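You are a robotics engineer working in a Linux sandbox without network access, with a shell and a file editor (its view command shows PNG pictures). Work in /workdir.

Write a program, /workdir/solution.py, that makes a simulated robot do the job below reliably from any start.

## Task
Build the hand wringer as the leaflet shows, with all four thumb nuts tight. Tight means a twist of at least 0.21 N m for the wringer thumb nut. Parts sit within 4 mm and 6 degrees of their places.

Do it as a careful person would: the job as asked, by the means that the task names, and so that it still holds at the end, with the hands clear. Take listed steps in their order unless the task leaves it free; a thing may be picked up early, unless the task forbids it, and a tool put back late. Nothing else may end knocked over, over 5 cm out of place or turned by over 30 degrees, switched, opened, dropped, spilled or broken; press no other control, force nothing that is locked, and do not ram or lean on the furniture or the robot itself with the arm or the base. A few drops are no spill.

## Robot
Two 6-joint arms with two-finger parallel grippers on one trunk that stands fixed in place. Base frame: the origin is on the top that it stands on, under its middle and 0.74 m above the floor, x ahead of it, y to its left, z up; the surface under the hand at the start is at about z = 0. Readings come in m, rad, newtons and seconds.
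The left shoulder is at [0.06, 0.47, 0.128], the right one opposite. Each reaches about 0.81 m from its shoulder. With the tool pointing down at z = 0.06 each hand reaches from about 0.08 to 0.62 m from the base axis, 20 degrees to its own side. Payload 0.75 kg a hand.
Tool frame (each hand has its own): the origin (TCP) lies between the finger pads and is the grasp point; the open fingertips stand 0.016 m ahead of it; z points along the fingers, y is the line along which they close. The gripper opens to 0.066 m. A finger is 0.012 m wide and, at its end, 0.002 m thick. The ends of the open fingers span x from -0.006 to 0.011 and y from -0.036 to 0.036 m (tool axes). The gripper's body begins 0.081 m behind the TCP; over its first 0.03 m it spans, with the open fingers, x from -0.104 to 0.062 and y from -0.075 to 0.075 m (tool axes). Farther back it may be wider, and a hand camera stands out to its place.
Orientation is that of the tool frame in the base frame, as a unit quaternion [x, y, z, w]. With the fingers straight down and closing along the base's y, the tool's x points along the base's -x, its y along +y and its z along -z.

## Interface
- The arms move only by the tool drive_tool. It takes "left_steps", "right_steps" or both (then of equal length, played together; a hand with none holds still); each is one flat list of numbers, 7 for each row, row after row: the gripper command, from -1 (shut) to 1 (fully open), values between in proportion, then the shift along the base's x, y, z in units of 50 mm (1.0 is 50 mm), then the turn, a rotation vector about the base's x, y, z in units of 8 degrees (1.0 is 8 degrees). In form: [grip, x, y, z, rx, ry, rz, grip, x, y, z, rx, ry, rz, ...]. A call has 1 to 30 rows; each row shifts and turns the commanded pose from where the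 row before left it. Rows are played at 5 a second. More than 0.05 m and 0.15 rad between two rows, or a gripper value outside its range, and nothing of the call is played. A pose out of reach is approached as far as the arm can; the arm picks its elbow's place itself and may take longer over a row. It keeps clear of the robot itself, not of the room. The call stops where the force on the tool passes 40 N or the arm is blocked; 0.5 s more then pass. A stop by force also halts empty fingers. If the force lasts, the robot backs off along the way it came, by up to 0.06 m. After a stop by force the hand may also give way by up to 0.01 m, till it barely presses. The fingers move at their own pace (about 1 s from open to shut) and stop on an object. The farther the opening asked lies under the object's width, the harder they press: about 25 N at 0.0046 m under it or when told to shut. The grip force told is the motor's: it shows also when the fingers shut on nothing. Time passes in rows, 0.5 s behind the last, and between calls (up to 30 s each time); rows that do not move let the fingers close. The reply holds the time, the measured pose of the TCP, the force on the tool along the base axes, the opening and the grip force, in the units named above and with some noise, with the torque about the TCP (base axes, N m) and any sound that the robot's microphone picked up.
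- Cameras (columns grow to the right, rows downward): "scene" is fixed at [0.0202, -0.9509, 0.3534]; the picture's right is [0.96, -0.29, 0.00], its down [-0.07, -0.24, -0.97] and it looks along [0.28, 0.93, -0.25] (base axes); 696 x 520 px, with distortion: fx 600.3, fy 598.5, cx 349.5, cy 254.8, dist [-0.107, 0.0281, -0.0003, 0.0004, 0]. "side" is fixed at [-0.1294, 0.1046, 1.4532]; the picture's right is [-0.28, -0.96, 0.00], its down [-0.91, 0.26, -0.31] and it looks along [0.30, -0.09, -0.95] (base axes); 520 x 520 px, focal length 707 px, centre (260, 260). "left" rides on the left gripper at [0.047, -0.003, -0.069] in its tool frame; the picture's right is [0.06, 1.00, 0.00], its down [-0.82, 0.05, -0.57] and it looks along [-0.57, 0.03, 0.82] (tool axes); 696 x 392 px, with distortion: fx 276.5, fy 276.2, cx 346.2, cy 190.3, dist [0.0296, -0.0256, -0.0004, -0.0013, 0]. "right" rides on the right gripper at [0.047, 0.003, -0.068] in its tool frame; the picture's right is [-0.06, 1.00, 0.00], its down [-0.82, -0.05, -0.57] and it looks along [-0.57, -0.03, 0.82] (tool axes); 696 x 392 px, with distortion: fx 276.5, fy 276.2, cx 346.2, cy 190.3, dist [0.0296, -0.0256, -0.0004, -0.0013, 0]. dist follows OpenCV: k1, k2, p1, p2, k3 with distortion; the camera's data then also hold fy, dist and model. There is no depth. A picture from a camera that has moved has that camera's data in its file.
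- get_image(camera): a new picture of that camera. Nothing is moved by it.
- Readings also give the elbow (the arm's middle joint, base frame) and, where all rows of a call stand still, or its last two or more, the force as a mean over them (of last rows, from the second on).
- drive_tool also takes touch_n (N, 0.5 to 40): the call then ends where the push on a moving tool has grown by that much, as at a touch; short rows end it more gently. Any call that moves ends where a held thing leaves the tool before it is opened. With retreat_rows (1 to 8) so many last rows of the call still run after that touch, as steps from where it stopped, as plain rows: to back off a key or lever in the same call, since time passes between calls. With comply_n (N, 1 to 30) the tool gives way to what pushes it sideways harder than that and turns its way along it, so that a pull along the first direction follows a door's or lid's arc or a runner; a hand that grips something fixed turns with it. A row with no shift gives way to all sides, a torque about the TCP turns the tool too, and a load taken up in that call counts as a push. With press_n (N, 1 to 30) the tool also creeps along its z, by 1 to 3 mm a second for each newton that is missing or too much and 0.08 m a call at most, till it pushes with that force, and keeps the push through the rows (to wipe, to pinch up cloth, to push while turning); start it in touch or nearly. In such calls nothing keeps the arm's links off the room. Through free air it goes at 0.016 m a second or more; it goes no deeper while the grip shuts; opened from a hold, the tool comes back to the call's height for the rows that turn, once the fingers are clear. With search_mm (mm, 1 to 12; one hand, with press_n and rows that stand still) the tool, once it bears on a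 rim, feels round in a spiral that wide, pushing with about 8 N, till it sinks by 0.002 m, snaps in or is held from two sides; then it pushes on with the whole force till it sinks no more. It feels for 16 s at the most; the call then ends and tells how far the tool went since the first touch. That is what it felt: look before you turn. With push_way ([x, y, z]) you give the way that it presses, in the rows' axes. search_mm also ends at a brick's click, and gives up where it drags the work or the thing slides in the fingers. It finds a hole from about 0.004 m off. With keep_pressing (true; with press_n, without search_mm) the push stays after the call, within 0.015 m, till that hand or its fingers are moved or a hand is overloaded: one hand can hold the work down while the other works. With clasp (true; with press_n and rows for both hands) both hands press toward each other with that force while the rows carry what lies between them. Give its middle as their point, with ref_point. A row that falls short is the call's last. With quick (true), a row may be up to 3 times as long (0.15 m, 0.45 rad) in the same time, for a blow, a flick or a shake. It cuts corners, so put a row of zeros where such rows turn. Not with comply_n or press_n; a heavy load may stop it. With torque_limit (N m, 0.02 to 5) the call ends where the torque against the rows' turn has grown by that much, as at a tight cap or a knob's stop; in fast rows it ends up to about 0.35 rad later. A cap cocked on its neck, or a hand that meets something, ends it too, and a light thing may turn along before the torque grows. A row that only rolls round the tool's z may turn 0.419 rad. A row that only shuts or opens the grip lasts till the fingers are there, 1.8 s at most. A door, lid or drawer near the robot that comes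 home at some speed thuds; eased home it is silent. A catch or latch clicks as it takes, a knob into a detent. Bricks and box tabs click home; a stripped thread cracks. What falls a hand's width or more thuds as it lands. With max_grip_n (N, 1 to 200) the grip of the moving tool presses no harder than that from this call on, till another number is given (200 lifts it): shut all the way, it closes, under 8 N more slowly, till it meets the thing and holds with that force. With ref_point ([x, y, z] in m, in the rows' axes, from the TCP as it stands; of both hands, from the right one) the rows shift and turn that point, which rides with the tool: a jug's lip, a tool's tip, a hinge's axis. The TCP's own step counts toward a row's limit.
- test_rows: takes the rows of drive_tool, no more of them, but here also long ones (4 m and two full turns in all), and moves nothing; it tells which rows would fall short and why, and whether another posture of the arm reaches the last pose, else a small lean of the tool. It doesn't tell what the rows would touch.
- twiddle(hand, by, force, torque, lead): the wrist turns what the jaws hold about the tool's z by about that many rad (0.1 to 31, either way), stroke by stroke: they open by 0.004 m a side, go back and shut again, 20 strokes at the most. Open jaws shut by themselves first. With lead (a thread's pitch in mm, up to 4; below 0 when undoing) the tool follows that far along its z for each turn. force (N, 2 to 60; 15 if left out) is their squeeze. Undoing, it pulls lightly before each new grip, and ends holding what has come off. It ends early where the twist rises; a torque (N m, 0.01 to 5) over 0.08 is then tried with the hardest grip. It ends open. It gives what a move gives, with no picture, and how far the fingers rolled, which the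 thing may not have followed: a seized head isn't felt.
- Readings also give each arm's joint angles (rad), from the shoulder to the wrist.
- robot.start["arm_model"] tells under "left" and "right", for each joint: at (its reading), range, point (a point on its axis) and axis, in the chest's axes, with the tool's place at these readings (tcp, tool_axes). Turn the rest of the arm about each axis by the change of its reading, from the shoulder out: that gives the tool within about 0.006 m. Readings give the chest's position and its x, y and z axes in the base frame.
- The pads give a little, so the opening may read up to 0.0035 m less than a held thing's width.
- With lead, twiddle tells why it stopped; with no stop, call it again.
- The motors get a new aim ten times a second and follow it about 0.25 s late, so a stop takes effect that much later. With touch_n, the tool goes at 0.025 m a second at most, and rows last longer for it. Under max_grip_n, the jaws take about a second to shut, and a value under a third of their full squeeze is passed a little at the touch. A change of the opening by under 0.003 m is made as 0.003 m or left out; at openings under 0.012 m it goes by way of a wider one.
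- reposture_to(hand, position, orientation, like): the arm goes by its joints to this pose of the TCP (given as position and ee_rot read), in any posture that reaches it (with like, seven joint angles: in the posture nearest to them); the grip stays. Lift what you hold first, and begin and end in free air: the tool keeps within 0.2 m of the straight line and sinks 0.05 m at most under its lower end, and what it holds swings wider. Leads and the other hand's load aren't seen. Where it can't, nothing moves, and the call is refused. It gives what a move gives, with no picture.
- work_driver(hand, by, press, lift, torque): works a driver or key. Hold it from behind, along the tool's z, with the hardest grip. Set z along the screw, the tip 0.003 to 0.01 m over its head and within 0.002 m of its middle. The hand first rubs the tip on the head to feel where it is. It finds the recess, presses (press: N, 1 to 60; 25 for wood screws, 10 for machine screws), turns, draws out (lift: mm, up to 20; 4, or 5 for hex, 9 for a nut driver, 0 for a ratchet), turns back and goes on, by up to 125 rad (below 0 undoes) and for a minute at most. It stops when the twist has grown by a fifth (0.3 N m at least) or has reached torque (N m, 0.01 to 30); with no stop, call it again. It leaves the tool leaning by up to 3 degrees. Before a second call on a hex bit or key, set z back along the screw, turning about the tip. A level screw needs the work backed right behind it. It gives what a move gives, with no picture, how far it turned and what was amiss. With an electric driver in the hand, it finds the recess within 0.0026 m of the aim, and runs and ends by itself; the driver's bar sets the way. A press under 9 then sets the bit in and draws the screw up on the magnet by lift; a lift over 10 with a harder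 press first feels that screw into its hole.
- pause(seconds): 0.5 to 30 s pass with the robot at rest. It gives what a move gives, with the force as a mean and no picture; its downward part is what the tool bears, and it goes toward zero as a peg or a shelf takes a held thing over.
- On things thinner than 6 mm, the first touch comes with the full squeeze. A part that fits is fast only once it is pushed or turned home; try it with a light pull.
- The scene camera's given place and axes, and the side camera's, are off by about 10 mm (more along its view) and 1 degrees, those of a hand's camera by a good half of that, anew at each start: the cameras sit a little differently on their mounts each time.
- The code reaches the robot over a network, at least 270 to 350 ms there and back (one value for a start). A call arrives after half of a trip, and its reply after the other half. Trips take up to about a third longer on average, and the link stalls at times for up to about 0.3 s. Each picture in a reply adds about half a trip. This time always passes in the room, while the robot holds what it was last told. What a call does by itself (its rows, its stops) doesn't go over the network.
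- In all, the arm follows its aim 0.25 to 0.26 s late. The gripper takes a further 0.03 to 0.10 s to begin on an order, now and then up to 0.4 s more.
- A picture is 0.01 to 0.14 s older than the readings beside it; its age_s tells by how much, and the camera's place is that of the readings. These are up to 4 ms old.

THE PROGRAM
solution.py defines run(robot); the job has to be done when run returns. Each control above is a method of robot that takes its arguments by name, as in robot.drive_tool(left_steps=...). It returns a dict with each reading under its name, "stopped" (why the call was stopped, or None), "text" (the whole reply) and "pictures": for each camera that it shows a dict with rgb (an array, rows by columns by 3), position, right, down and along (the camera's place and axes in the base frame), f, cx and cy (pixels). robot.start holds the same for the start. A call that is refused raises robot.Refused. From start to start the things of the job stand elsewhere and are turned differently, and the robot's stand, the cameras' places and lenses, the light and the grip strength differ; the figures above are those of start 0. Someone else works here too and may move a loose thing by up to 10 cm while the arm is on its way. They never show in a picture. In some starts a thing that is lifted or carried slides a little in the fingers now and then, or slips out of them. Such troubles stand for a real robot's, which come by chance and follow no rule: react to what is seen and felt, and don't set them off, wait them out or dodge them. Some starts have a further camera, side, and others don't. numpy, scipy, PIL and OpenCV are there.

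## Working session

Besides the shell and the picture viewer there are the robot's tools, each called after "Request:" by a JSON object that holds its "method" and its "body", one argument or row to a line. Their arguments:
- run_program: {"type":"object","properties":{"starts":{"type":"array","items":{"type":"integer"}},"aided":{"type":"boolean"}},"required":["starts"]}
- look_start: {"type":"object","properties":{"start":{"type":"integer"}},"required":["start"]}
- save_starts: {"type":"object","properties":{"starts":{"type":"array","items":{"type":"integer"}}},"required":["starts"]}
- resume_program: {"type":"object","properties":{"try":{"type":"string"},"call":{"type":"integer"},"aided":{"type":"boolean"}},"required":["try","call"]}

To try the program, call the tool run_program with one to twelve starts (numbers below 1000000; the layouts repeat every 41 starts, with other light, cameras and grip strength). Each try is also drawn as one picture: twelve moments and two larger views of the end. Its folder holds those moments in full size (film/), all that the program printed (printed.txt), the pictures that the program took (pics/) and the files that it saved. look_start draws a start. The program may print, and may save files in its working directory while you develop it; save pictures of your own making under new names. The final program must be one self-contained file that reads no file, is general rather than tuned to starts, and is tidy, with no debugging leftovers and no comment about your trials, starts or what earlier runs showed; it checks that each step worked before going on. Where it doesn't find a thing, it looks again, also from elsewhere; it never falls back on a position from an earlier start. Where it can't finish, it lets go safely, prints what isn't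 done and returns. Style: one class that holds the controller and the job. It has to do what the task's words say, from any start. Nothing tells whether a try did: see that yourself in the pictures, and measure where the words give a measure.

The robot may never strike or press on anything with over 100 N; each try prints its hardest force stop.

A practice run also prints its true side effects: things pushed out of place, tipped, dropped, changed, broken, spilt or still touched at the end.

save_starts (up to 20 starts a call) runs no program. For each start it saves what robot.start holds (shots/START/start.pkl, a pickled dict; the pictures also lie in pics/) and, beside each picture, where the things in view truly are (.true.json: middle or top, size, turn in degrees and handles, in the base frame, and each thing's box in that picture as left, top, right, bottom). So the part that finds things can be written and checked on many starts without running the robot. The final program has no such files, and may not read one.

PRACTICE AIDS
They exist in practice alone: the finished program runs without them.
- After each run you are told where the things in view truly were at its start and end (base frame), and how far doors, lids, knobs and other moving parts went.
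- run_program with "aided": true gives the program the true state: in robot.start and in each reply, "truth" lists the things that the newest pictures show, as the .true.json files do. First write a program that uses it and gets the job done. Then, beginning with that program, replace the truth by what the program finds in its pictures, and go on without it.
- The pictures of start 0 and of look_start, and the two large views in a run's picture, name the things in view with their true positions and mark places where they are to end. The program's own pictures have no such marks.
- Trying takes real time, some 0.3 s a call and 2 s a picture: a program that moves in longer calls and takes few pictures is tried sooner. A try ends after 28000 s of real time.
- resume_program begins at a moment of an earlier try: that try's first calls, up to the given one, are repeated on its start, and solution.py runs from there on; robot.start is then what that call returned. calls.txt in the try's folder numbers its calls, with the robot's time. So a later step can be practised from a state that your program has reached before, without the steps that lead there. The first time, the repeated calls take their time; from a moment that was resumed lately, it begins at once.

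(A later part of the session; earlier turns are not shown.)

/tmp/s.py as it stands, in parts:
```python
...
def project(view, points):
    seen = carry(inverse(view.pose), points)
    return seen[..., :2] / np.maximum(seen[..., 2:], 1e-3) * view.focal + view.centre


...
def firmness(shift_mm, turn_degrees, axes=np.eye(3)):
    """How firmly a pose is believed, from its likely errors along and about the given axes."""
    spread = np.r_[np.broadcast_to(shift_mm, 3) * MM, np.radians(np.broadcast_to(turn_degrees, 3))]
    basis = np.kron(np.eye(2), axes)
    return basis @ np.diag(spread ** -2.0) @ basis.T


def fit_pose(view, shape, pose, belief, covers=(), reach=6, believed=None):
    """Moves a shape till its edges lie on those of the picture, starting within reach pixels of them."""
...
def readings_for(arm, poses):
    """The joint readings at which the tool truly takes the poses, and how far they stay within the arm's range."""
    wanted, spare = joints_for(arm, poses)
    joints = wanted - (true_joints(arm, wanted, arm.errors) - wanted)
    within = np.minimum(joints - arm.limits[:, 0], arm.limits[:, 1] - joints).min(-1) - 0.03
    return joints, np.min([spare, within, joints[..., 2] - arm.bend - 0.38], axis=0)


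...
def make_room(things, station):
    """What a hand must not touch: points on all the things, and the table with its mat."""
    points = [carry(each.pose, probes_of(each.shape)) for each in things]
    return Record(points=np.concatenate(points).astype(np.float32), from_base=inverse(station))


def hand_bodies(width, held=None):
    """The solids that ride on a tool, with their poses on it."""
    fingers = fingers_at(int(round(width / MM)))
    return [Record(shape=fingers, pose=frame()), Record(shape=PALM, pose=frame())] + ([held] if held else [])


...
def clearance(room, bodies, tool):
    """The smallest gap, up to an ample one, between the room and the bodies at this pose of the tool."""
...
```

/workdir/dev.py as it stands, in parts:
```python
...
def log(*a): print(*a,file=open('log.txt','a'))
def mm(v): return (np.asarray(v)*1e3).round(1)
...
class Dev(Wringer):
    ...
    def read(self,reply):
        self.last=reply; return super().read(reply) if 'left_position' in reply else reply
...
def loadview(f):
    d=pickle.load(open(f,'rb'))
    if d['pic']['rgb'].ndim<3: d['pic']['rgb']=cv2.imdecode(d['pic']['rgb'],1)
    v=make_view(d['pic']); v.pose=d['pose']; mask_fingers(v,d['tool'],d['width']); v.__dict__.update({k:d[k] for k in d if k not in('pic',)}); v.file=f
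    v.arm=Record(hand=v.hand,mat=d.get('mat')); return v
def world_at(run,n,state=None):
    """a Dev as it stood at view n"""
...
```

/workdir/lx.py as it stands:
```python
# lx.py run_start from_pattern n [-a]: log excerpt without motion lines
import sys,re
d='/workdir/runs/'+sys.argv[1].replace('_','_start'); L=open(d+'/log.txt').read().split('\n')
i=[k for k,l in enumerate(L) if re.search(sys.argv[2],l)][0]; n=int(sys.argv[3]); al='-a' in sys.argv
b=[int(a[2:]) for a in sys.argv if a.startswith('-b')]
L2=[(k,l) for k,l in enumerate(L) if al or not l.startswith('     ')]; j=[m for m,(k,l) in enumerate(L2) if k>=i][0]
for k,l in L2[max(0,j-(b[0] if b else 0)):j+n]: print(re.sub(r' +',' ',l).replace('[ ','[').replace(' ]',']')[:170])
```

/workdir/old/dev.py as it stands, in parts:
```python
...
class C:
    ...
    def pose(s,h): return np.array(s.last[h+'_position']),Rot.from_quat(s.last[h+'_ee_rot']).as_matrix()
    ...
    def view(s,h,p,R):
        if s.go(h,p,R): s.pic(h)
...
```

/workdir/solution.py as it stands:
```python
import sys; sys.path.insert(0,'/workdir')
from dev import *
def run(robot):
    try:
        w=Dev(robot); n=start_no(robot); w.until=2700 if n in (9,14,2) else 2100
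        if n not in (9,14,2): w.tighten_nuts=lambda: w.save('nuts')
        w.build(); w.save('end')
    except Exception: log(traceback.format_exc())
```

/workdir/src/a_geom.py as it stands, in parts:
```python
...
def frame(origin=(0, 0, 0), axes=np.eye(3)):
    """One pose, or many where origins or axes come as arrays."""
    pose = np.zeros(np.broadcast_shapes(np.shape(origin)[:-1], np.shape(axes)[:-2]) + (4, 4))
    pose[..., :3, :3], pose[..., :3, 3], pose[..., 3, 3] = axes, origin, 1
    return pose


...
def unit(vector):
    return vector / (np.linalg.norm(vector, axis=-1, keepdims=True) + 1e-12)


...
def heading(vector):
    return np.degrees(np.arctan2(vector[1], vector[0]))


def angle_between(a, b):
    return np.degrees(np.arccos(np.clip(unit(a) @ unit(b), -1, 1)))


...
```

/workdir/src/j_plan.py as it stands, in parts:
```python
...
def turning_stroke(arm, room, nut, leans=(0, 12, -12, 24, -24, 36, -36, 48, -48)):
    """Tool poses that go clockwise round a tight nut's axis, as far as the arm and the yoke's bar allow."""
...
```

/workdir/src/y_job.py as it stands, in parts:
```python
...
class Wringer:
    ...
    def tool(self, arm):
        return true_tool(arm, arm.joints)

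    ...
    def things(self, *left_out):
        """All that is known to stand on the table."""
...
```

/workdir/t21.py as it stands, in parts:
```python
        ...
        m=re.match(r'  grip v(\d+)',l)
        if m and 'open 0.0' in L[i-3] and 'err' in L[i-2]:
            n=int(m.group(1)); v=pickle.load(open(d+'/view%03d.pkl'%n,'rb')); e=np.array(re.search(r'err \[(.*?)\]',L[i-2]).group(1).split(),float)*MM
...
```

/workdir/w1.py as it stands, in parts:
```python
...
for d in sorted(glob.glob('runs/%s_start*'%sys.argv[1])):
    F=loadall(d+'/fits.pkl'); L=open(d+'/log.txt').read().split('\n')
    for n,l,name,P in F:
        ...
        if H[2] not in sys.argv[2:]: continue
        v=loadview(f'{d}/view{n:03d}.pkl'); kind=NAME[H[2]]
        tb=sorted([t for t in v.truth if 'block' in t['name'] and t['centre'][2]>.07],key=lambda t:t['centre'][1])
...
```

```bash
cd /workdir && ls -d runs/015*; python lx.py 015_0 'STATE rubber0' 32;  python lx.py 015_10 'STATE rubber0' 12 2>/dev/null
```

```text
runs/015_start0
runs/015_start1
runs/015_start2
runs/015_start20
runs/015_start23
runs/015_start3
runs/015_start49
runs/015_start5
runs/015_start6
runs/015_start64
runs/015_start8
runs/015_start9
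STATE rubber0 call 334 t 868 cpu 146
 plan rubber buffer left cost 3.08 [301.1 -206.8 18.7] up [0. -0. 1.] lean 45 w18 cpu 2.9
 examine v99 rubber buffer True 1.01 [0.7 -0.1 0.] [-0. 0. -0.]
 grip v100l 0.68 share 0.72 [-1.5 -1.2 3.2] [0.4 8.8 0.4] T[-0.2 1.6 3.6] t1
 grip v101l 0.71 share 0.54 [-4. 1. 3.8] [-0.1 -3.7 -0.1] T[3. 1.1 9.4] t9
 aim v101 [0.1 -1.8 1.8] [0.1 -0.1 0.4] lean 40 off [-8.1 -12.5 -5.2]
 entry [-0.2 -0.7 0.2] [0.2 -0.1 -0.]
 grip v102l 0.75 share 0.81 [0.3 -0.1 2.8] [-0.5 7.7 -0.3] T[4.3 3.5 11.2] t5
 lowered False [1. -0. 37.] [-0.9 -0.7 0.2]
 grip v103l 0.77 share 0.75 [-0.3 0.3 0.6] [0.1 1.2 0.1] T[4.5 2.2 12.8] t13
 aim v103 [0.2 -0.7 1.4] [0.1 -0.1 0.2] lean 31 off [-7.9 -13.2 -3.4]
 entry [0.4 -0. -0.4] [-0.1 -0.1 -0.2]
 grip v104l 0.78 share 0.73 [0.3 -0.4 -0.2] [-0.2 2. -0.1] T[3.6 2.9 13.3] t14
 lowered False [-0.4 1. 37.] [-0.7 -0.5 0.2]
 grip v105l 0.77 share 0.68 [-0.1 0.2 0.3] [0. 1.1 0.] T[3.1 1.8 13.2] t16
 aim v105 [-0. -1.4 -1.3] [0. 0. -0.1] lean 28 off [-14.5 24.2 0.2]
 entry [-0.4 0.3 1.] [0.1 0. 0.3]
 grip v106l 0.77 share 0.64 [0.7 -0.2 0.] [-0.1 0.9 -0.1] T[3.3 2.5 12.9] t17
 lowered False [0.1 1.2 39.8] [-1. -0.6 -0.3]
 grip v107l 0.76 share 0.68 [-0.1 0.3 0.2] [0.1 0.6 0.1] T[3.8 2.6 13.2] t18
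 aim v107 [-0.1 -0.9 -0.5] [0.1 0.1 0.] lean 26 off [-13.4 25.3 0.2]
 entry [-0. -0.4 -0.6] [-0.2 -0.1 -0.1]
 grip v108l 0.78 share 0.68 [-0.3 -0.1 -0.3] [-0. 0.7 -0.] T[3.2 2.1 13.6] t19
 lowered False [1.4 1.8 38.9] [-0.5 -1. 0.7]
 SETBACK the rubber buffer does not go into its place
 found rubber buffer [300.1 -203.5 18.6] up [-0. 0. 1.]
 plan rubber buffer left cost 2.54 [300.1 -203.5 18.6] up [-0. 0. 1.] lean 45 w18 cpu 3.0
 examine v113 rubber buffer True 1.02 [0.3 -2.8 0.7] [0. 0. 0.]
 grip v114l 0.44 share 0.51 [-5.8 -0.6 8.8] [-0.1 -19.6 -0.1] T[-0.3 2.1 10.3] t1
 relay to [271.3 -147.8 17.8] up [-0.87 0.5 -0.] lean 25
 grip v115l 0.53 share 0.55 [4.4 0.9 -7.] [0.7 27. 1.2] T[2.3 1.1 2.8] t69
 examine v116 rubber buffer True 0.95 [-1.3 2. -0.4] [0.1 0.1 0.1]
```

```bash
cd /workdir && python zoom.py 70 2.8 015_0:100-104 015_0:114,115 018_2:97,100,109
```

```text
(no output)
```

View /tmp/o.png

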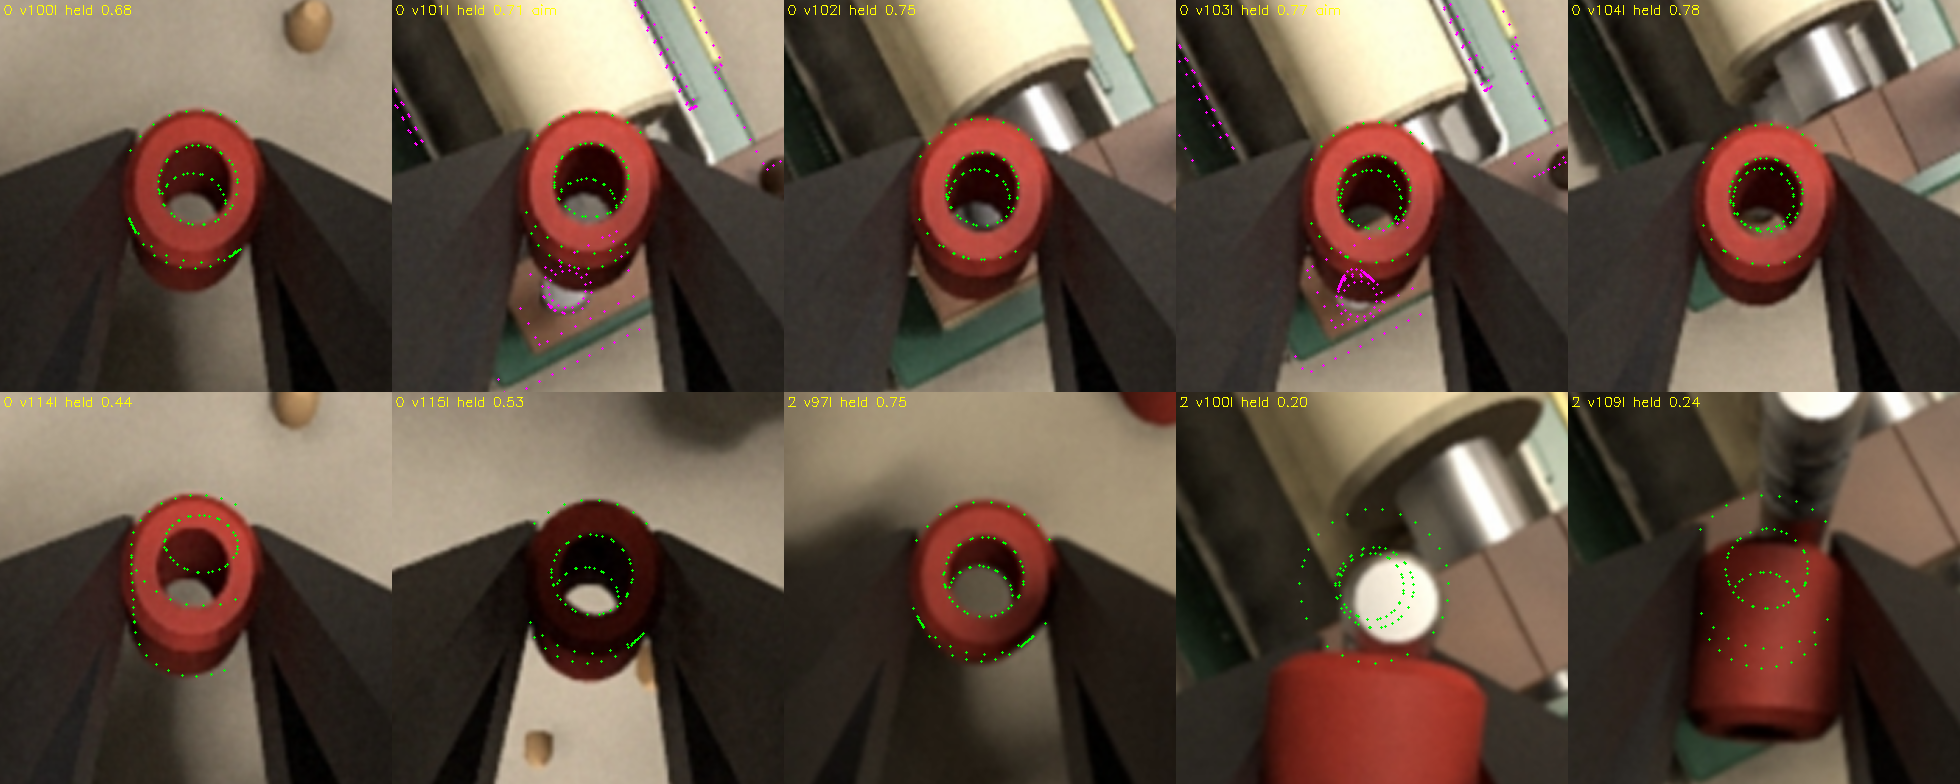

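```bash
cd /workdir && cat > w2.py <<'E'
# squash of held buffers
from dev import *
import sys,glob,re
def squashed(view,point,s):
    s=np.array(s); return Record(**{**vars(view),'focal':view.focal*s,'centre':view.centre+(1-s)*(project(view,point)-view.centre)})
for d in sorted(glob.glob('runs/018_start*'))+sorted(glob.glob('runs/015_start[069]')):
    L=open(d+'/log.txt').read().split('\n'); on=False; k=0
    for i,l in enumerate(L):
        if l.startswith(' plan'): on='rubber' in l; first=True; lean=l.split('lean')[1].split()[0]
        if on and 'open 0.0' in l and first: wl=l.split('->')[1]
        if on and l.startswith('  grip') and first:
            first=False; n=int(re.search(r'v(\d+)',l).group(1)); v=loadview(f'{d}/view{n:03d}.pkl'); P=v.tool@v.held[1]; k+=1
            if k>3 or abs(P[2,2])<.9: continue
            ray=unit(P[:3,3]-v.pose[:3,3]); out=[]
            for sx in (1,1.02):
              for s in (1,.97,.94,.91,.88):
                f=fit_pose(squashed(v,P[:3,3],(s,sx)),BUFFER.shape,P,firmness((2.5,.7,2.5),(1.5,6,1.5),v.tool[:3,:3]),[],5)
                out.append('%.2f/%4.1f'%(f.support,1e3*(f.pose[:3,3]-P[:3,3])@ray))
              out.append('|')
            print(d[5:].replace('start','').ljust(7),'ln',lean.rjust(2),wl,' '.join(out))
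E
python w2.py
```

```text
018_13  ln 15  w16.2 f3.7 0.71/ 0.1 0.76/-0.1 0.83/-1.1 0.81/-1.9 0.74/-2.6 | 0.74/ 1.5 0.81/ 0.8 0.82/-0.1 0.77/-1.0 0.69/-1.5 |
018_13  ln 22  w16.2 f5.0 0.67/-0.1 0.79/-0.2 0.85/-0.9 0.85/-1.7 0.79/-2.4 | 0.76/ 1.4 0.84/ 0.9 0.86/ 0.1 0.82/-0.6 0.74/-1.3 |
018_13  ln 23  w15.1 f5.7 0.70/ 0.6 0.76/ 0.2 0.83/-0.7 0.86/-1.4 0.87/-2.3 | 0.74/ 1.2 0.82/ 0.9 0.85/ 0.3 0.87/-0.6 0.83/-1.3 |
018_14  ln 15  w15.8 f4.4 0.33/ 0.4 0.81/-0.2 0.83/-1.2 0.80/-2.1 0.73/-2.3 | 0.32/ 0.8 0.75/ 1.0 0.81/-0.3 0.79/-1.1 0.70/-1.5 |
018_14  ln 15  w16.2 f3.7 0.81/-0.2 0.86/-1.1 0.87/-2.0 0.85/-3.1 0.78/-3.8 | 0.83/ 0.9 0.87/ 0.1 0.87/-1.0 0.81/-1.9 0.71/-2.2 |
018_14  ln 15  w15.5 f4.4 0.78/ 0.4 0.83/-0.1 0.83/-0.9 0.80/-1.7 0.74/-2.3 | 0.82/ 1.6 0.83/ 1.0 0.81/ 0.1 0.76/-0.7 0.68/-1.4 |
018_18  ln 45  w16.1 f3.4 0.86/ 1.1 0.91/-0.0 0.93/-1.1 0.90/-2.0 0.84/-2.6 | 0.89/ 2.1 0.93/ 1.1 0.92/ 0.1 0.87/-0.7 0.80/-1.3 |
018_18  ln 45  w16.3 f5.0 0.79/ 1.2 0.87/ 0.8 0.91/-0.5 0.89/-1.4 0.82/-2.1 | 0.83/ 2.5 0.90/ 1.8 0.91/ 0.6 0.86/-0.2 0.79/-1.0 |
018_19  ln 45  w16.7 f3.6 0.86/-0.5 0.89/-1.2 0.86/-1.9 0.82/-2.7 0.76/-3.3 | 0.89/ 0.8 0.88/ 0.1 0.86/-0.8 0.80/-1.7 0.72/-2.2 |
018_19  ln 45  w16.5 f4.7 0.81/-0.2 0.85/-0.9 0.85/-1.6 0.82/-2.4 0.78/-3.0 | 0.85/ 1.0 0.86/ 0.5 0.85/-0.3 0.81/-1.1 0.74/-1.6 |
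018_19  ln 15  w16.1 f4.3 0.83/ 0.1 0.86/-0.7 0.86/-1.7 0.81/-2.6 0.74/-3.0 | 0.85/ 1.4 0.87/ 0.5 0.84/-0.6 0.77/-1.4 0.70/-1.6 |
018_2   ln 38  w16.5 f4.5 0.74/ 2.6 0.81/ 1.7 0.83/ 0.9 0.83/ 0.2 0.79/-0.6 | 0.79/ 3.7 0.82/ 2.8 0.84/ 2.2 0.81/ 1.3 0.76/ 0.4 |
018_2   ln 45  w16.7 f3.4 0.75/ 3.0 0.80/ 2.0 0.81/ 0.9 0.81/-0.4 0.74/-1.3 | 0.79/ 4.0 0.82/ 2.9 0.83/ 1.7 0.79/ 0.4 0.71/-0.4 |
018_21  ln 22  w16.5 f5.2 0.80/ 1.1 0.88/ 0.3 0.90/-0.5 0.85/-1.3 0.78/-1.5 | 0.85/ 2.1 0.90/ 1.3 0.89/ 0.5 0.81/-0.2 0.73/-0.2 |
018_21  ln  0  w16.8 f4.6 0.69/ 0.5 0.72/-0.2 0.73/-0.8 0.68/-1.7 0.59/-2.5 | 0.72/ 1.6 0.73/ 0.9 0.69/-0.0 0.63/-1.1 0.55/-1.7 |
018_21  ln  0  w15.5 f4.9 0.69/ 1.7 0.72/ 1.7 0.73/ 1.2 0.68/ 0.6 0.61/ 0.3 | 0.68/ 2.9 0.73/ 3.0 0.70/ 2.3 0.64/ 1.6 0.56/ 1.5 |
018_25  ln 30  w16.5 f5.1 0.76/ 2.6 0.82/ 1.5 0.83/ 0.5 0.82/ 0.1 0.78/-0.5 | 0.80/ 3.5 0.84/ 2.4 0.83/ 1.7 0.83/ 1.3 0.77/ 0.6 |
018_25  ln 30  w15.7 f4.6 0.86/ 0.3 0.89/-0.7 0.91/-1.7 0.87/-2.4 0.79/-2.2 | 0.89/ 1.3 0.91/ 0.4 0.89/-0.5 0.84/-0.9 0.76/-0.8 |
018_25  ln  7  w16.5 f5.9 0.73/ 1.4 0.76/ 1.0 0.77/ 0.0 0.75/-1.1 0.70/-2.0 | 0.75/ 3.0 0.78/ 2.2 0.77/ 1.1 0.72/-0.4 0.67/-1.2 |
018_35  ln 15  w16.2 f5.1 0.75/ 1.5 0.84/ 0.5 0.89/-0.5 0.89/-1.3 0.83/-2.1 | 0.82/ 2.3 0.88/ 1.4 0.90/ 0.6 0.85/-0.3 0.77/-0.8 |
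018_35  ln 30  w16.5 f4.1 0.78/ 2.1 0.85/ 1.1 0.86/ 0.1 0.82/-0.7 0.75/-1.0 | 0.84/ 3.0 0.86/ 2.0 0.84/ 1.1 0.78/ 0.0 0.71/ 0.3 |
018_35  ln 18  w16.5 f4.1 0.76/ 2.3 0.82/ 1.7 0.85/ 0.9 0.84/ 0.0 0.77/-1.1 | 0.79/ 3.5 0.84/ 2.8 0.84/ 2.0 0.82/ 1.0 0.75/-0.3 |
018_4   ln 23  w15.8 f3.6 0.82/-0.2 0.85/-1.0 0.84/-1.9 0.81/-2.7 0.74/-3.3 | 0.85/ 0.9 0.85/ 0.2 0.83/-0.8 0.78/-1.7 0.71/-2.2 |
018_4   ln 37  w16.5 f4.1 0.79/ 0.7 0.83/-0.2 0.83/-1.5 0.82/-2.6 0.76/-3.5 | 0.82/ 1.8 0.84/ 0.8 0.83/-0.4 0.79/-1.5 0.74/-2.3 |
018_4   ln 30  w16.2 f3.8 0.81/ 0.9 0.84/-0.1 0.84/-1.0 0.80/-1.7 0.75/-2.0 | 0.84/ 2.0 0.85/ 1.0 0.83/ 0.3 0.76/-0.5 0.71/-0.9 |
018_5   ln 15  w16.4 f4.3 0.78/ 1.0 0.84/ 0.3 0.85/-0.4 0.83/-1.2 0.77/-2.1 | 0.82/ 2.3 0.84/ 1.5 0.84/ 0.8 0.80/-0.2 0.73/-1.0 |
018_5   ln 22  w15.6 f4.6 0.78/ 0.9 0.82/ 0.0 0.86/-1.0 0.84/-2.0 0.79/-2.5 | 0.82/ 2.1 0.86/ 1.2 0.83/ 0.1 0.82/-0.9 0.74/-1.2 |
018_5   ln 15  w16.0 f3.8 0.79/ 1.4 0.83/ 0.6 0.85/-0.6 0.83/-1.7 0.77/-2.4 | 0.84/ 2.5 0.85/ 1.7 0.85/ 0.4 0.81/-0.6 0.74/-1.1 |
018_7   ln 22  w16.2 f2.7 0.81/ 2.1 0.85/ 1.0 0.82/-0.1 0.78/-1.3 0.72/-1.8 | 0.84/ 3.2 0.82/ 2.1 0.81/ 0.9 0.76/-0.5 0.71/-1.5 |
018_7   ln 45  w16.1 f4.8 0.34/ 0.7 0.35/ 0.1 0.34/-0.0 0.37/-0.2 0.36/-0.5 | 0.33/ 1.1 0.35/ 1.0 0.34/ 0.9 0.36/ 0.7 0.35/ 0.7 |
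018_9   ln 15  w15.9 f3.6 0.79/ 1.4 0.84/ 0.8 0.85/-0.1 0.82/-0.9 0.76/-1.6 | 0.83/ 2.7 0.85/ 1.9 0.84/ 0.9 0.80/ 0.2 0.72/-0.3 |
018_9   ln  0  w15.3 f5.1 0.69/ 1.3 0.76/ 0.8 0.81/-0.0 0.80/-1.1 0.75/-2.3 | 0.73/ 2.7 0.80/ 2.1 0.81/ 1.0 0.77/-0.3 0.71/-1.3 |
018_9   ln  0  w15.6 f4.1 0.66/ 1.6 0.71/ 1.0 0.72/ 0.5 0.65/-0.0 0.57/-0.5 | 0.69/ 2.8 0.72/ 2.3 0.70/ 1.6 0.63/ 0.5 0.57/-0.2 |
015_0   ln 45  w14.3 f11.9 0.30/ 0.2 0.32/ 0.7 0.31/ 0.6 0.31/ 1.3 0.31/ 1.4 | 0.32/ 0.4 0.30/ 0.8 0.29/ 0.5 0.29/ 1.1 0.29/ 1.4 |
015_0   ln 45  w13.9 f10.3 0.30/ 1.2 0.31/ 0.9 0.31/ 0.2 0.31/ 0.8 0.31/ 0.4 | 0.30/ 0.7 0.30/-0.1 0.30/ 0.5 0.29/ 1.0 0.31/ 0.8 |
015_0   ln 38  w14.3 f10.1 0.61/ 0.3 0.69/ 0.0 0.75/-0.1 0.81/-0.6 0.86/-1.3 | 0.66/ 1.2 0.72/ 1.2 0.79/ 1.0 0.84/ 0.6 0.88/-0.2 |
015_6   ln 45  w14.9 f10.9 0.61/-0.0 0.70/-0.1 0.77/-0.7 0.84/-1.3 0.87/-1.9 | 0.66/ 1.0 0.75/ 0.8 0.82/ 0.4 0.86/-0.1 0.86/-0.8 |
015_6   ln  7  w14.5 f10.4 0.59/ 0.3 0.66/ 0.2 0.73/ 0.1 0.78/-0.6 0.79/-1.5 | 0.62/ 1.3 0.70/ 1.6 0.77/ 1.2 0.79/ 0.5 0.77/-0.4 |
015_6   ln 37  w14.5 f11.5 0.40/ 3.0 0.41/ 2.3 0.49/ 2.8 0.56/ 3.2 0.55/ 2.9 | 0.32/ 1.1 0.34/ 1.2 0.32/ 0.5 0.30/ 0.8 0.52/ 4.0 |
015_9   ln 15  w15.3 f9.9 0.40/ 2.6 0.41/ 2.0 0.41/ 2.0 0.40/ 1.8 0.41/ 1.1 | 0.37/ 2.5 0.32/ 0.7 0.38/ 2.3 0.39/ 2.4 0.40/ 1.7 |
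015_9   ln 45  w14.4 f10.2 0.66/ 0.5 0.72/ 0.4 0.81/ 0.2 0.87/-0.4 0.88/-0.9 | 0.68/ 1.7 0.76/ 1.8 0.86/ 1.6 0.88/ 1.1 0.88/ 0.3 |
015_9   ln 23  w14.4 f9.5 0.23/-0.1 0.23/ 0.1 0.25/-0.2 0.24/-0.7 0.24/-1.0 | 0.26/-0.2 0.26/-0.3 0.27/-0.8 0.26/-0.9 0.26/-0.4 |
```

```bash
cd /workdir && python lx.py 018_5 '#450' 22 -b10 -a | cut -c1-150; echo; python lx.py 018_25 '#563' 12 -b9 -a| cut -c1-150; echo;  python lx.py 018_25 '#631' 8 -b9 -a| cut -c1-150; echo; python lx.py 018_14 '#50 ' 8 -b9 -a| cut -c1-150
```

```text
 plan thumb nut right cost 0.79 [266.4 -332. 16.5] up [0. -0. 1.] lean 15 w28 cpu 1.4
 r t=1050 #443 n25 err [0.2 -0.9 2.1] [-0.7 -6.7 -0.4 -3.5 4.3 6.9] [1.6 0.8 2.2] w39.6 
 view 123 crept [0.1 -0.2 -0.]
 examine v123 thumb nut True 0.99 [-0. 0.3 0.4] [4.2 -5.7 0.]
 r t=1054 #445 n8 err [-0.1 0.2 1.6] [-0.7 -2.3 -3.6 2.2 8. -1.2] [1. 0.5 4.] w39.6 
 r t=1056 #446 n4 err [-0.7 -0.5 -1.1] [0.1 -1.8 6.9 0.1 -8.8 -1.] [2. 0.2 3.1] w39.6 
 r open 0.0 -> w26.4 f33.0
 r t=1059 #448 n4 err [-1.6 -0.4 -1.2] [0.2 -1.2 6.3 2.9 -3.8 -10.6] [-0.1 -0.1 -5.8] w26.4 
 view 124 crept [-0.2 0.1 -0.1]
 grip v124r 0.70 share 0.95 [1.1 -0.1 -0.7] [0.3 5.5 0.1] T[0.2 1.7 -1.4] t0
 !! #450 stopped in row 9 (right hand): the held thing left the tool; the commanded pose is now the measured one []
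 SETBACK the right arm was stopped: stopped in row 9 (right hand): the held thing left the tool; the commanded pose is now the measured one
 r open 0.0 -> w0.0 f25.5
 r open 9.0 -> w10.0 f0.0
 r t=1068 #453 n4 err [-3. -2.1 0.] [-1. -8.8 11.1 2.2 1.7 -1.2] [-0.3 0.4 -4.6] w10.0 U
 r t=1071 #454 n10 err [2.1 -0.1 -1.] [-4.3 3.2 -1.3 0.4 -2.7 6.7] [-2.1 -8.6 -3.8] w10.0 
 r open 66.0 -> w65.6 f0.1
 view 125 crept [-0.4 -0.3 -0.3]
NOTE base [0.0.0.][0.0.0.]
 r t=1077 #457 n8 err [0.9 -0.5 -0.1] [-3.1 -3.8 4.9 2.2 -6.6 1.] [0.8 1.6 1.8] w65.6 
 view 126 crept [-0. 0.3 -0.2]
 r t=1081 #459 n8 err [0.9 0.8 0.5] [-5.8 -0.9 -2.8 2.6 -4.1 -0.] [0.8 6.4 2.2] w65.6 
 view 127 crept [-0.1 -0.2 0.]
 r t=1085 #461 n12 err [0.3 -0.2 0.2] [-2.1 1.6 -4. 3.6 3. -4.3] [-6.1 -4.9 -2.9] w65.6 
 view 128 crept [-0.2 -0. 0.3]
 r t=1088 #463 n7 err [0.2 0.8 0.6] [0.3 0.3 -2.5 0.7 -0.9 0.5] [4.7 3.9 2.5] w65.6 
 view 129 crept [-0.2 -0.2 0.2]
 found thumb nut [356.1 -283. 19.] up [0.38 0.1 0.92]
 plan thumb nut right cost 0.72 [356.1 -283. 19.] up [0.38 0.1 0.92] lean 8 w28 cpu 0.9
 r t=1095 #465 n19 err [-0.7 -1. -1.2] [-1.1 3.6 0.1 -0.3 4.7 2.7] [-7.3 -3.4 -1.] w39.6 
 view 130 crept [0.1 0.3 0.3]
 examine v130 thumb nut True 0.76 [1.3 0.7 -0.5] [15.9 -37.6 -0.5]

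 plan thumb nut right cost 1.41 [244.4 -452.9 16.8] up [-0. -0. 1.] lean 30 w28 cpu 1.3
 l t=1304 #556 n16 err [-1.3 0.2 2.4] [0.1 -0.9 -7.8 -0.4 10.7 -0.] [4.2 -2.3 3.9] w35.3 
 r t=1307 #557 n9 err [-1.4 -1. -0.] [-3.6 -6.2 7.2 0. -3.9 -1.2] [0.3 1.3 2.8] w39.5 
 view 141 crept [-0.4 0.1 0.]
 examine v141 thumb nut True 0.92 [-0.7 -0.4 -0.3] [-0. 0. -0.]
 r t=1310 #559 n7 err [-1.6 0.4 0.1] [-0.4 -3.4 4.7 3.8 -0.2 -4.1] [1.7 0.6 2.3] w39.5 
 r t=1312 #560 n6 err [-0.7 -0.4 1.1] [0.6 -3.6 0.7 -2.1 4.6 -2.1] [-0.1 0.8 2.3] w39.5 
 r t=1314 #561 n4 err [1. -1. -0.1] [-0.8 4.2 -4.2 -5.2 2.3 3.9] [1. 0.5 2.6] w39.5 
 r open 0.0 -> w26.3 f32.9
 !! #563 stopped in row 5 (right hand): the held thing left the tool; the commanded pose is now the measured one []
 SETBACK the right arm was stopped: stopped in row 5 (right hand): the held thing left the tool; the commanded pose is now the measured one
 r open 0.0 -> w0.0 f22.9
 r open 9.0 -> w10.1 f0.1
 r t=1322 #566 n4 err [-3. 0.7 -5.2] [3.8 11.7 11.7 1.9 -9.4 0.8] [0. -1.1 -3.6] w10.1 U
 r t=1327 #567 n15 err [0.5 0.3 1.1] [1.2 4.2 -9.2 -4.2 7.1 3.8] [-3.3 -7.6 -3.8] w10.1 
 r open 66.0 -> w66.1 f0.0
 view 142 crept [-0.1 0. -0.]
NOTE base [0.0.0.][0.0.0.]
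 r t=1332 #570 n9 err [0.4 -1.9 0.6] [-1.9 -4.2 1.3 -6.6 2.1 -5.] [4.3 4. -0.1] w66.1 
 view 143 crept [-0.2 -0.4 0.3]
 r t=1336 #572 n10 err [-0.1 0.5 1.8] [2.1 -1. -5.2 -0.1 5.1 1.3] [-5.9 -1.2 -2.7] w66.1 

 examine v159 thumb nut True 0.97 [-3.3 -3.5 -4.6] [-50.7 67.1 -3.]
 SETBACK the thumb nut lies otherwise than it seemed
 plan thumb nut right cost 0.44 [335. -479.7 18.1] up [-0.03 -0.04 1.] lean 5 w28 cpu 0.7
 r t=1454 #626 n12 err [0.4 -1.1 1.] [-3.8 -0.2 -3.8 -0.3 4.7 -7.6] [-5.8 -1.4 -0.5] w39.5 
 view 160 crept [0.5 0.1 -0.]
 examine v160 thumb nut True 0.88 [-1.5 -0.6 -1.4] [2.7 -0.2 0.]
 r t=1458 #628 n7 err [-0.8 0. -0.3] [0.5 -3.3 5.2 -0.8 -5. -1.2] [0.3 0. 2.7] w39.5 
 r t=1459 #629 n3 err [0.1 1.1 -0.3] [4.5 0.5 0.6 -1. -1.9 2.8] [0.2 -1.7 2.7] w39.5 
 r open 0.0 -> w26.6 f32.9
 !! #631 stopped in row 5 (right hand): the held thing left the tool; the commanded pose is now the measured one []
 SETBACK the right arm was stopped: stopped in row 5 (right hand): the held thing left the tool; the commanded pose is now the measured one
 r open 0.0 -> w0.0 f23.3
 r open 9.0 -> w10.1 f0.1
 r t=1467 #634 n4 err [-4.5 -0.2 -6.1] [-2.6 7.9 15. -0.1 -5.2 -4.5] [0.7 0.7 -4.4] w10.1 U
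 r t=1471 #635 n15 err [1.3 -0.9 0.3] [-2.6 1.2 -3.4 -3.2 2.1 2.4] [-4.8 -4.1 -2.8] w10.1 
 r open 66.0 -> w66.1 f0.1
 view 161 crept [0.5 0.5 0.2]

 l t=128 #43 n21 err [-1.1 0.5 -1.7] [-1.2 1.2 3.8 -2.1 0.5 -7.2] [-1.4 14. -2.5] w66.0 
 view 20 crept [0.2 0.3 -0.1]
 examine v20 drip pan True 0.56 [1.4 2.2 0.7] [-0.1 0.1 -0.1]
 l t=132 #45 n7 err [-1.6 -1.1 1.3] [-3.2 -2. -0.9 -1.8 -0.5 -1.6] [2.8 -10.4 -1.1] w15.2 
 view 21 crept [0.2 0.1 -0.1]
 confirm v21 drip pan True 0.31 [0. 0. 0.] [0. 0. 0.]
 l t=136 #47 n7 err [0.2 0.8 0.4] [-0.9 -4.9 7.1 5.1 -6.2 -5.6] [1.5 -0.9 2.8] w15.2 
 l t=137 #48 n4 err [-0.9 0.4 -0.3] [-0.8 -0.6 2.1 -1.9 0.7 -1.6] [-0.3 2.2 2.3] w15.2 
 l open 0.0 -> w2.0 f22.9
 !! #50 stopped in row 5 (left hand): the held thing left the tool; the commanded pose is now the measured one []
 SETBACK the left arm was stopped: stopped in row 5 (left hand): the held thing left the tool; the commanded pose is now the measured one
 l open 0.0 -> w0.0 f17.5
 l open 9.0 -> w9.9 f0.1
 l t=146 #53 n4 err [-2.2 3. -10.8] [-1.8 15.6 9.9 -0.5 1.5 0.3] [-0.5 0.3 -4.2] w9.9 U
 l t=149 #54 n9 err [4.1 1.9 0.3] [8.6 -3.3 5.2 1.5 -9.1 5.6] [-0.4 0.4 -4.7] w9.9 
 l open 66.0 -> w66.0 f0.0
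 view 22 crept [-0. 0.3 0.2]
```

```bash
cd /workdir && python lx.py 018_14 '#675' 30 -b22 -a | cut -c1-170; echo ....; python lx.py 018_14 '#801' 14 -b16 -a | cut -c1-170; grep -A3 '^675\|^ *675' runs/018_start14/calls.txt | cut -c1-300
```

```text
 l t=1904 #659 n6 err [0.3 1.2 0.6] [1.9 -2.4 1.1 1.6 1.1 -0.4] [10. -5.3 1.3] w35.0 
 WIND n6 lim 0.20 False ang -0 f0 [-0.03, 0.03, -0.11]
 l t=1907 #660 n5 err [0.9 1.5 -0.1] [2.9 -2.2 3.7 1.2 -2.1 -2.7] [-11.5 6.6 -0.4] w27.1 
 l t=1910 #661 n6 err [0.6 -0.2 0.2] [-0.4 3.4 -7.5 5.1 5.6 -6.2] [9.6 -5.5 0.1] w35.0 
 WIND n6 lim 0.20 False ang -0 f0 [-0.03, 0.03, -0.12]
 !! #662 stopped in row 5 (left hand): the torque grew by the amount asked; the commanded pose is now the measured one []
 l t=1914 #663 n1 err [0.1 0.3 -0.2] [-1.5 -1. -0.4 7. -0.9 -5.4] [10.6 -5.9 -6.7] w26.4 U
 WIND n6 lim 0.20 True ang 23 f23 [-0.12, -0.01, -0.25]
 l open 35.0 -> w35.6 f0.0
 l t=1918 #665 n4 err [0.8 -0.6 11.1] [0.2 -13.7 -10.8 -1.7 -4. -10.6] [-1.1 0.8 -3.8] w35.6 U
NOTE snug
 NT snug t 1918 [450.5 97.6 163.3] [((423, 1, 156), -90.0), ((395, 98, 165), -56.0), ((451, 98, 165), -68.0), ((451, -98, 165), 0.0), ((395, -98, 165), -135.0)]
 l t=1922 #666 n14 err [0.8 -0.4 1.3] [-1.1 3.7 -7. 0. 3.2 -3.1] [3.9 -2.8 4.4] w35.6 
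 r t=1926 #667 n16 err [1.5 1. -0.4] [0.1 13.4 -21.5 -3.1 12.1 -0.8] [-5.7 -6.9 -2.3] w34.7 
 view 141 crept [0.1 0.2 0.3]
 r t=1929 #669 n7 err [0.2 -0.5 1.3] [-1.4 -4.8 3.9 1.4 -3.3 1.3] [8.6 10.6 3.4] w34.7 
 r t=1932 #670 n5 err [0.5 -1.3 0.3] [-1. -0.5 0.1 -3.7 2.8 0.5] [9.9 10.5 3.9] w34.7 
 r t=1934 #671 n6 err [-0.2 0.3 -0.] [-0.2 0.4 -0.7 2.2 -0. -2.2] [10.3 10.9 3.6] w34.7 
 r t=1936 #672 n6 err [0. 0.6 -0.] [-0.2 0.1 -0. 2.2 -2.3 -1.4] [9. 11.5 3.2] w34.7 
 r t=1941 #673 n11 err [1.2 -0.2 -0.] [0.2 -6.3 11. -5.6 -15. -1.5] [11.6 13.4 2.9] w26.4 
 r t=1944 #674 n12 err [6.9 -17.8 -2.6] [-28.2 -4.3 16.1 -13.7 27.1 2.1] [3.2 -4.7 1.8] w34.0 
 WIND n12 lim 0.20 False ang 2 f0 [-0.33, 0.27, -0.3]
 !! #675 stopped in row 4 (right hand): the force on the tool passed its limit at 40 N (the readings are from after the stop); the commanded pose is now the measured one 
 !! #676 None ['stops so far: 1, the hardest at 40 N']
 r open 35.0 -> w34.7 f0.0
 !! #677 None ['stops so far: 1, the hardest at 40 N']
 r t=1950 #677 n4 err [0.7 2.1 -8.8] [0.8 13.2 7.4 2.9 -11.1 -5.4] [-8.7 -9. -4.8] w34.7 U
 SETBACK the right arm was stopped: stopped in row 4 (right hand): the force on the tool passed its limit at 40 N (the readings are from after the stop); the commanded po
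 !! #678 None ['stops so far: 1, the hardest at 40 N']
 r t=1953 #678 n9 err [-2.4 2.3 2.4] [7.6 2.6 -10.8 -3.6 4.8 -9.2] [4.5 10.5 5.5] w34.7 
 !! #679 None ['stops so far: 1, the hardest at 40 N']
 r open 66.0 -> w65.7 f0.0
 view 142 crept [-0.4 0.1 0.]
NOTE base [0.0.0.][0.0.0.]
 !! #681 None ['stops so far: 1, the hardest at 40 N']
 !! #682 None ['stops so far: 1, the hardest at 40 N']
 r t=1964 #682 n31 err [-1.4 1.2 -1.5] [3.3 0.1 4.7 1. -3.2 -3.1] [-1.6 0.2 1.7] w34.7 
 view 143 crept [-0.4 0. 0.1]
 !! #684 None ['stops so far: 1, the hardest at 40 N']
 r t=1967 #684 n4 err [-0.8 -0.5 -0.4] [0.7 -5.3 9.4 -3.3 -3.1 -0.3] [-12.5 -8.2 -3.5] w34.7 
 !! #685 None ['stops so far: 1, the hardest at 40 N']
 r t=1969 #685 n5 err [0.9 2.8 2.7] [3.9 4. -16.9 0.2 -0.8 6.6] [13.5 7.5 2.] w34.7 
 !! #686 None ['stops so far: 1, the hardest at 40 N']
 r t=1971 #686 n5 err [-0.2 -0.7 0.2] [-1.3 1.2 -1.7 2. 5. -3.1] [14.8 7.2 2.3] w34.7 
 !! #687 None ['stops so far: 1, the hardest at 40 N']
 r t=1973 #687 n6 err [-0.6 2.2 11.9] [2.8 -25. 5.6 5. -13.5 -11.3] [5.4 2.6 5.6] w35.6 
 !! #688 None ['stops so far: 1, the hardest at 40 N']
 r t=1977 #688 n6 err [6. 3.3 11.4] [0. -7. -12.3 20. -21.6 -6.4] [18.9 14.9 0.7] w26.4 
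 !! #689 None ['stops so far: 1, the hardest at 40 N']
 r t=1980 #689 n7 err [2.1 -1.7 -0.1] [-5.1 -0.9 2.2 1.1 -3.5 3.5] [-9.5 -5.5 -1.6] w35.6 
 WIND n7 lim 0.20 False ang 1 f1 [0.07, 0.01, -0.18]
 !! #690 None ['stops so far: 1, the hardest at 40 N']
....
 !! #793 None ['stops so far: 1, the hardest at 40 N']
 l t=2276 #793 n16 err [0.6 0.2 1.4] [-3. 7.3 -9.8 4.9 9.6 -1.7] [3.5 -1.3 3.1] w35.6 
 !! #794 None ['stops so far: 1, the hardest at 40 N']
 r t=2280 #794 n16 err [2.1 0.4 0.4] [-1.5 8.9 -16.4 -3.1 7. -4.2] [-7.1 -9.1 -3.8] w35.6 
 view 152 crept [-0.3 -0. 0.3]
 !! #796 None ['stops so far: 1, the hardest at 40 N']
 r t=2284 #796 n7 err [0.2 -0.6 0.5] [-1. -5.9 8.5 0.2 -7.1 0.7] [9.1 9.5 2.7] w35.6 
 !! #797 None ['stops so far: 1, the hardest at 40 N']
 r t=2286 #797 n5 err [-0.7 0.4 0.1] [2.7 1.2 -2.3 -3. 3. 1.8] [10.1 11.5 3.2] w35.6 
 !! #798 None ['stops so far: 1, the hardest at 40 N']
 r t=2288 #798 n6 err [-0.2 0.9 -0.1] [2.5 2.3 -3.3 -2.9 1. 1.4] [8.3 11.1 3.] w35.6 
 !! #799 None ['stops so far: 1, the hardest at 40 N']
 r t=2294 #799 n22 err [2.5 -0.8 -0.3] [-4.7 -4.3 8.5 0. -14.4 -8.5] [8.5 8.7 0.1] w27.1 
 !! #800 None ['stops so far: 1, the hardest at 40 N']
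 r t=2299 #800 n12 err [7.4 -18.3 -2.6] [-29.9 -4.6 16.7 -13.3 26.3 8.] [5.4 -1.4 3.4] w34.3 
 WIND n12 lim 0.33 False ang 2 f0 [-0.42, 0.25, -0.34]
 !! #801 stopped in row 4 (right hand): the force on the tool passed its limit at 40 N (the readings are from after the stop); the commanded pose is now the measured one 
 !! #802 None ['stops so far: 2, the hardest at 40 N']
 r open 35.0 -> w34.7 f0.1
 !! #803 None ['stops so far: 2, the hardest at 40 N']
 r t=2304 #803 n4 err [0.7 3. -6.9] [1.4 13.4 0.5 4.1 -8.6 -7.6] [-8.2 -9.8 -5.] w34.7 U
 SETBACK the right arm was stopped: stopped in row 4 (right hand): the force on the tool passed its limit at 40 N (the readings are from after the stop); the commanded po
 !! #804 None ['stops so far: 2, the hardest at 40 N']
 r t=2307 #804 n8 err [-0.8 2.3 1.4] [4.7 9.1 -17.7 -4. 9. -16.3] [4.5 7.5 3.5] w34.7 
 !! #805 None ['stops so far: 2, the hardest at 40 N']
 r open 66.0 -> w65.7 f0.1
 view 153 crept [-0.2 0.3 0.]
NOTE base [52.11.80.][0.0.-5.5]
 !! #807 None ['stops so far: 2, the hardest at 40 N']
 r t=2314 #807 n14 err [-1.1 3.1 0.1] [7.1 2.1 -2.8 -4.9 -4.3 -2.2] [-4.6 -4.3 -0.8] w34.7 
675 1946.5 s drive_tool
676 1948.0 s drive_tool
677 1949.9 s drive_tool
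678 1952.8 s drive_tool
```

```bash
cd /workdir && grep -E "NT |NOTE (spun|snug|tight)|WIND" runs/018_start14/log.txt | grep -v "WIND n2[0-9]" | awk '{ if ($1=="WIND") printf "%s:%s:%s ", $2,substr($5,1,1),$7; else print "\n"$0 }' | grep -v '^$' | grep -v NOTE | cut -c1-330 | tail -22; cat > w3.py <<'E'
from dev import *
w,A,v=world_at('018_14',141)
for nut in [p for p in w.parts if p.kind is NUT]:
    arm=w.arms[int(nut.pose[1,3]<w.base[1,3])]; room=make_room(w.things(nut),w.station)
    for level in (NUT_TIGHT,):
        T=turning_stroke(arm,room,frame((*nut.pose[:2,3],MAT_TOP+level*MM)))
        f,p=hand_bodies(NUT_OPENING); J,sp=readings_for(arm,T)
        print(mm(nut.pose[:3,3]),arm.hand,'lean %.0f'%angle_between(T[0][:3,2],-Z),'\n y-head',[round(heading(t[:3,1])) for t in T],'\n clear',[round(1e3*clearance(room,[f],t),1) for t in T],'\n palm',[round(1e3*clearance(room,[p],t)) for t in T],'\n spare',sp.round(2), '\n',J[0].round(2),J[-1].round(2))
E
python w3.py
```

```text
  NT spun t 1346 [394.5  98.3 171. ] [((423, 0, 156), -90.0), ((395, 98, 171), -173.0), ((451, 98, 171), 156.0), ((451, -98, 171), -128.0), ((395, -98, 171), 98.0)]
n19:F:-0 n19:F:0 n19:F:0 n19:F:-0 n19:F:-0 n19:F:-0 n19:F:-0 n19:F:-0 n19:F:0 n19:F:0 n19:F:-0 n19:F:0 
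  NT spun t 1509 [448.  -99.2 171. ] [((423, 1, 156), -90.0), ((395, 98, 165), -56.0), ((451, 98, 171), 156.0), ((451, -98, 171), -128.0), ((395, -98, 171), 98.0)]
  NT spun t 1660 [392.  -98.5 171. ] [((422, 1, 156), -90.0), ((395, 98, 165), -56.0), ((451, 98, 171), 156.0), ((451, -98, 165), 0.0), ((395, -98, 171), 98.0)]
n19:F:-0 n19:F:-0 n19:F:-0 n19:F:-0 n19:F:0 n19:F:-0 n19:F:-0 n19:F:-0 n19:F:-0 n19:F:-0 n19:F:-0 n19:F:-0 
  NT spun t 1822 [450.5  97.6 171. ] [((423, 1, 156), -90.0), ((395, 99, 165), -56.0), ((451, 99, 171), 156.0), ((451, -97, 165), 0.0), ((395, -97, 165), -135.0)]
n6:F:0 n6:F:-0 n6:F:0 n6:F:-0 n6:F:0 n6:F:0 n6:F:0 n6:F:-0 n6:F:0 n6:F:-0 n6:F:0 n6:F:-0 n6:F:-0 n6:T:23 
  NT snug t 1918 [450.5  97.6 163.3] [((423, 1, 156), -90.0), ((395, 98, 165), -56.0), ((451, 98, 165), -68.0), ((451, -98, 165), 0.0), ((395, -98, 165), -135.0)]
n12:F:2 n7:F:1 n7:F:1 n7:F:1 n7:F:0 n7:F:-0 n7:F:-0 n7:F:-0 n7:F:-1 n7:F:0 n7:F:-0 n7:F:-0 n7:F:-0 n7:F:-0 n7:F:-0 n7:T:38 
  NT snug t 2081 [448.  -99.2 163.3] [((427, 0, 156), -88.0), ((396, 97, 165), -54.0), ((452, 98, 163), 151.0), ((457, -98, 165), 2.0), ((401, -99, 165), -171.0)]
n14:F:-0 n14:T:16 
  NT snug t 2121 [394.5  98.3 163.3] [((424, -1, 156), -89.0), ((395, 96, 165), -64.0), ((451, 97, 163), 166.0), ((454, -99, 163), 164.0), ((398, -100, 165), 147.0)]
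n14:F:0 n14:T:15 
  NT tight t 2158 [394.5  98.3 163.3] [((424, -1, 156), -89.0), ((395, 96, 164), 65.0), ((451, 97, 163), 165.0), ((454, -99, 163), 165.0), ((398, -100, 165), 147.0)]
n7:F:0 n7:T:29 
  NT tight t 2192 [448.  -99.2 163.3] [((424, -1, 156), -89.0), ((395, 96, 164), 65.0), ((451, 97, 163), 170.0), ((454, -99, 163), 148.0), ((398, -100, 165), 147.0)]
n12:F:-0 n12:F:-0 n12:T:15 
  NT snug t 2238 [392.  -98.5 163.3] [((424, -1, 156), -89.0), ((395, 96, 164), 65.0), ((451, 97, 163), 170.0), ((454, -99, 163), 148.0), ((398, -100, 165), 147.0)]
n6:F:0 n6:T:8 
  NT tight t 2270 [450.5  97.6 163.3] [((424, -1, 156), -89.0), ((395, 96, 164), 65.0), ((451, 97, 163), 137.0), ((454, -99, 163), 151.0), ((398, -100, 164), -60.0)]
n12:F:2 
[394.5  98.3 171. ] left lean 12 
 y-head [94, 86, 79, 71, 63, 56, 48, 40, 32, 25, 17, 9, 1, -6] 
 clear [np.float64(2.2), np.float64(4.6), np.float64(4.2), np.float64(2.8), np.float64(2.1), np.float64(2.4), np.float64(2.9), np.float64(2.8), np.float64(2.3), np.float64(1.9), np.float64(1.9), np.float64(2.1), np.float64(2.0), np.float64(1.9)] 
 palm [15, 15, 15, 15, 15, 15, 15, 15, 15, 15, 15, 15, 15, 15] 
 spare [0.56 0.58 0.6  0.62 0.64 0.65 0.65 0.65 0.65 0.64 0.63 0.61 0.59 0.57] 
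 [-0.9   0.42  1.17  0.15  1.43 -0.99] [-0.77  0.41  1.19 -0.19  1.41  0.92]
[448.  -99.2 171. ] right lean 48 
 y-head [36, 28, 20, 13, 5, -3, -11] 
 clear [np.float64(1.6), np.float64(1.9), np.float64(1.0), np.float64(2.4), np.float64(1.0), np.float64(2.4), np.float64(1.0)] 
 palm [15, 15, 15, 15, 15, 15, 15] 
 spare [0.31 0.48 0.62 0.74 0.81 0.7  0.57] 
 [0.49 0.7  0.92 0.78 1.62 1.48] [0.56 0.26 1.65 0.83 0.79 1.86]
[392.  -98.5 171. ] right lean 0 
 y-head [179, 172, 164, 156, 148, 141, 133, 125, 117, 110, 102, 94] 
 clear [np.float64(2.3), np.float64(2.3), np.float64(2.3), np.float64(2.3), np.float64(2.3), np.float64(2.3), np.float64(2.3), np.float64(2.3), np.float64(2.3), np.float64(2.7), np.float64(3.6), np.float64(4.7)] 
 palm [15, 15, 15, 15, 15, 15, 15, 15, 15, 15, 15, 15] 
 spare [0.38 0.37 0.37 0.37 0.37 0.37 0.37 0.37 0.37 0.37 0.38 0.38] 
 [ 0.87  0.53  0.99 -0.05  1.59 -0.66] [ 0.86  0.53  1.   -0.05  1.59  0.81]
[450.5  97.6 163.3] left lean 36 
 y-head [-173, 179, 172, 164, 156, 148] 
 clear [np.float64(1.0), np.float64(1.2), np.float64(2.4), np.float64(1.2), np.float64(2.4), np.float64(1.6)] 
 palm [15, 15, 15, 15, 15, 15] 
 spare [0.76 0.74 0.66 0.56 0.44 0.31] 
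 [-0.57  0.33  1.43 -0.58  1.   -2.06] [-0.52  0.64  0.92 -0.66  1.58 -1.55]
```

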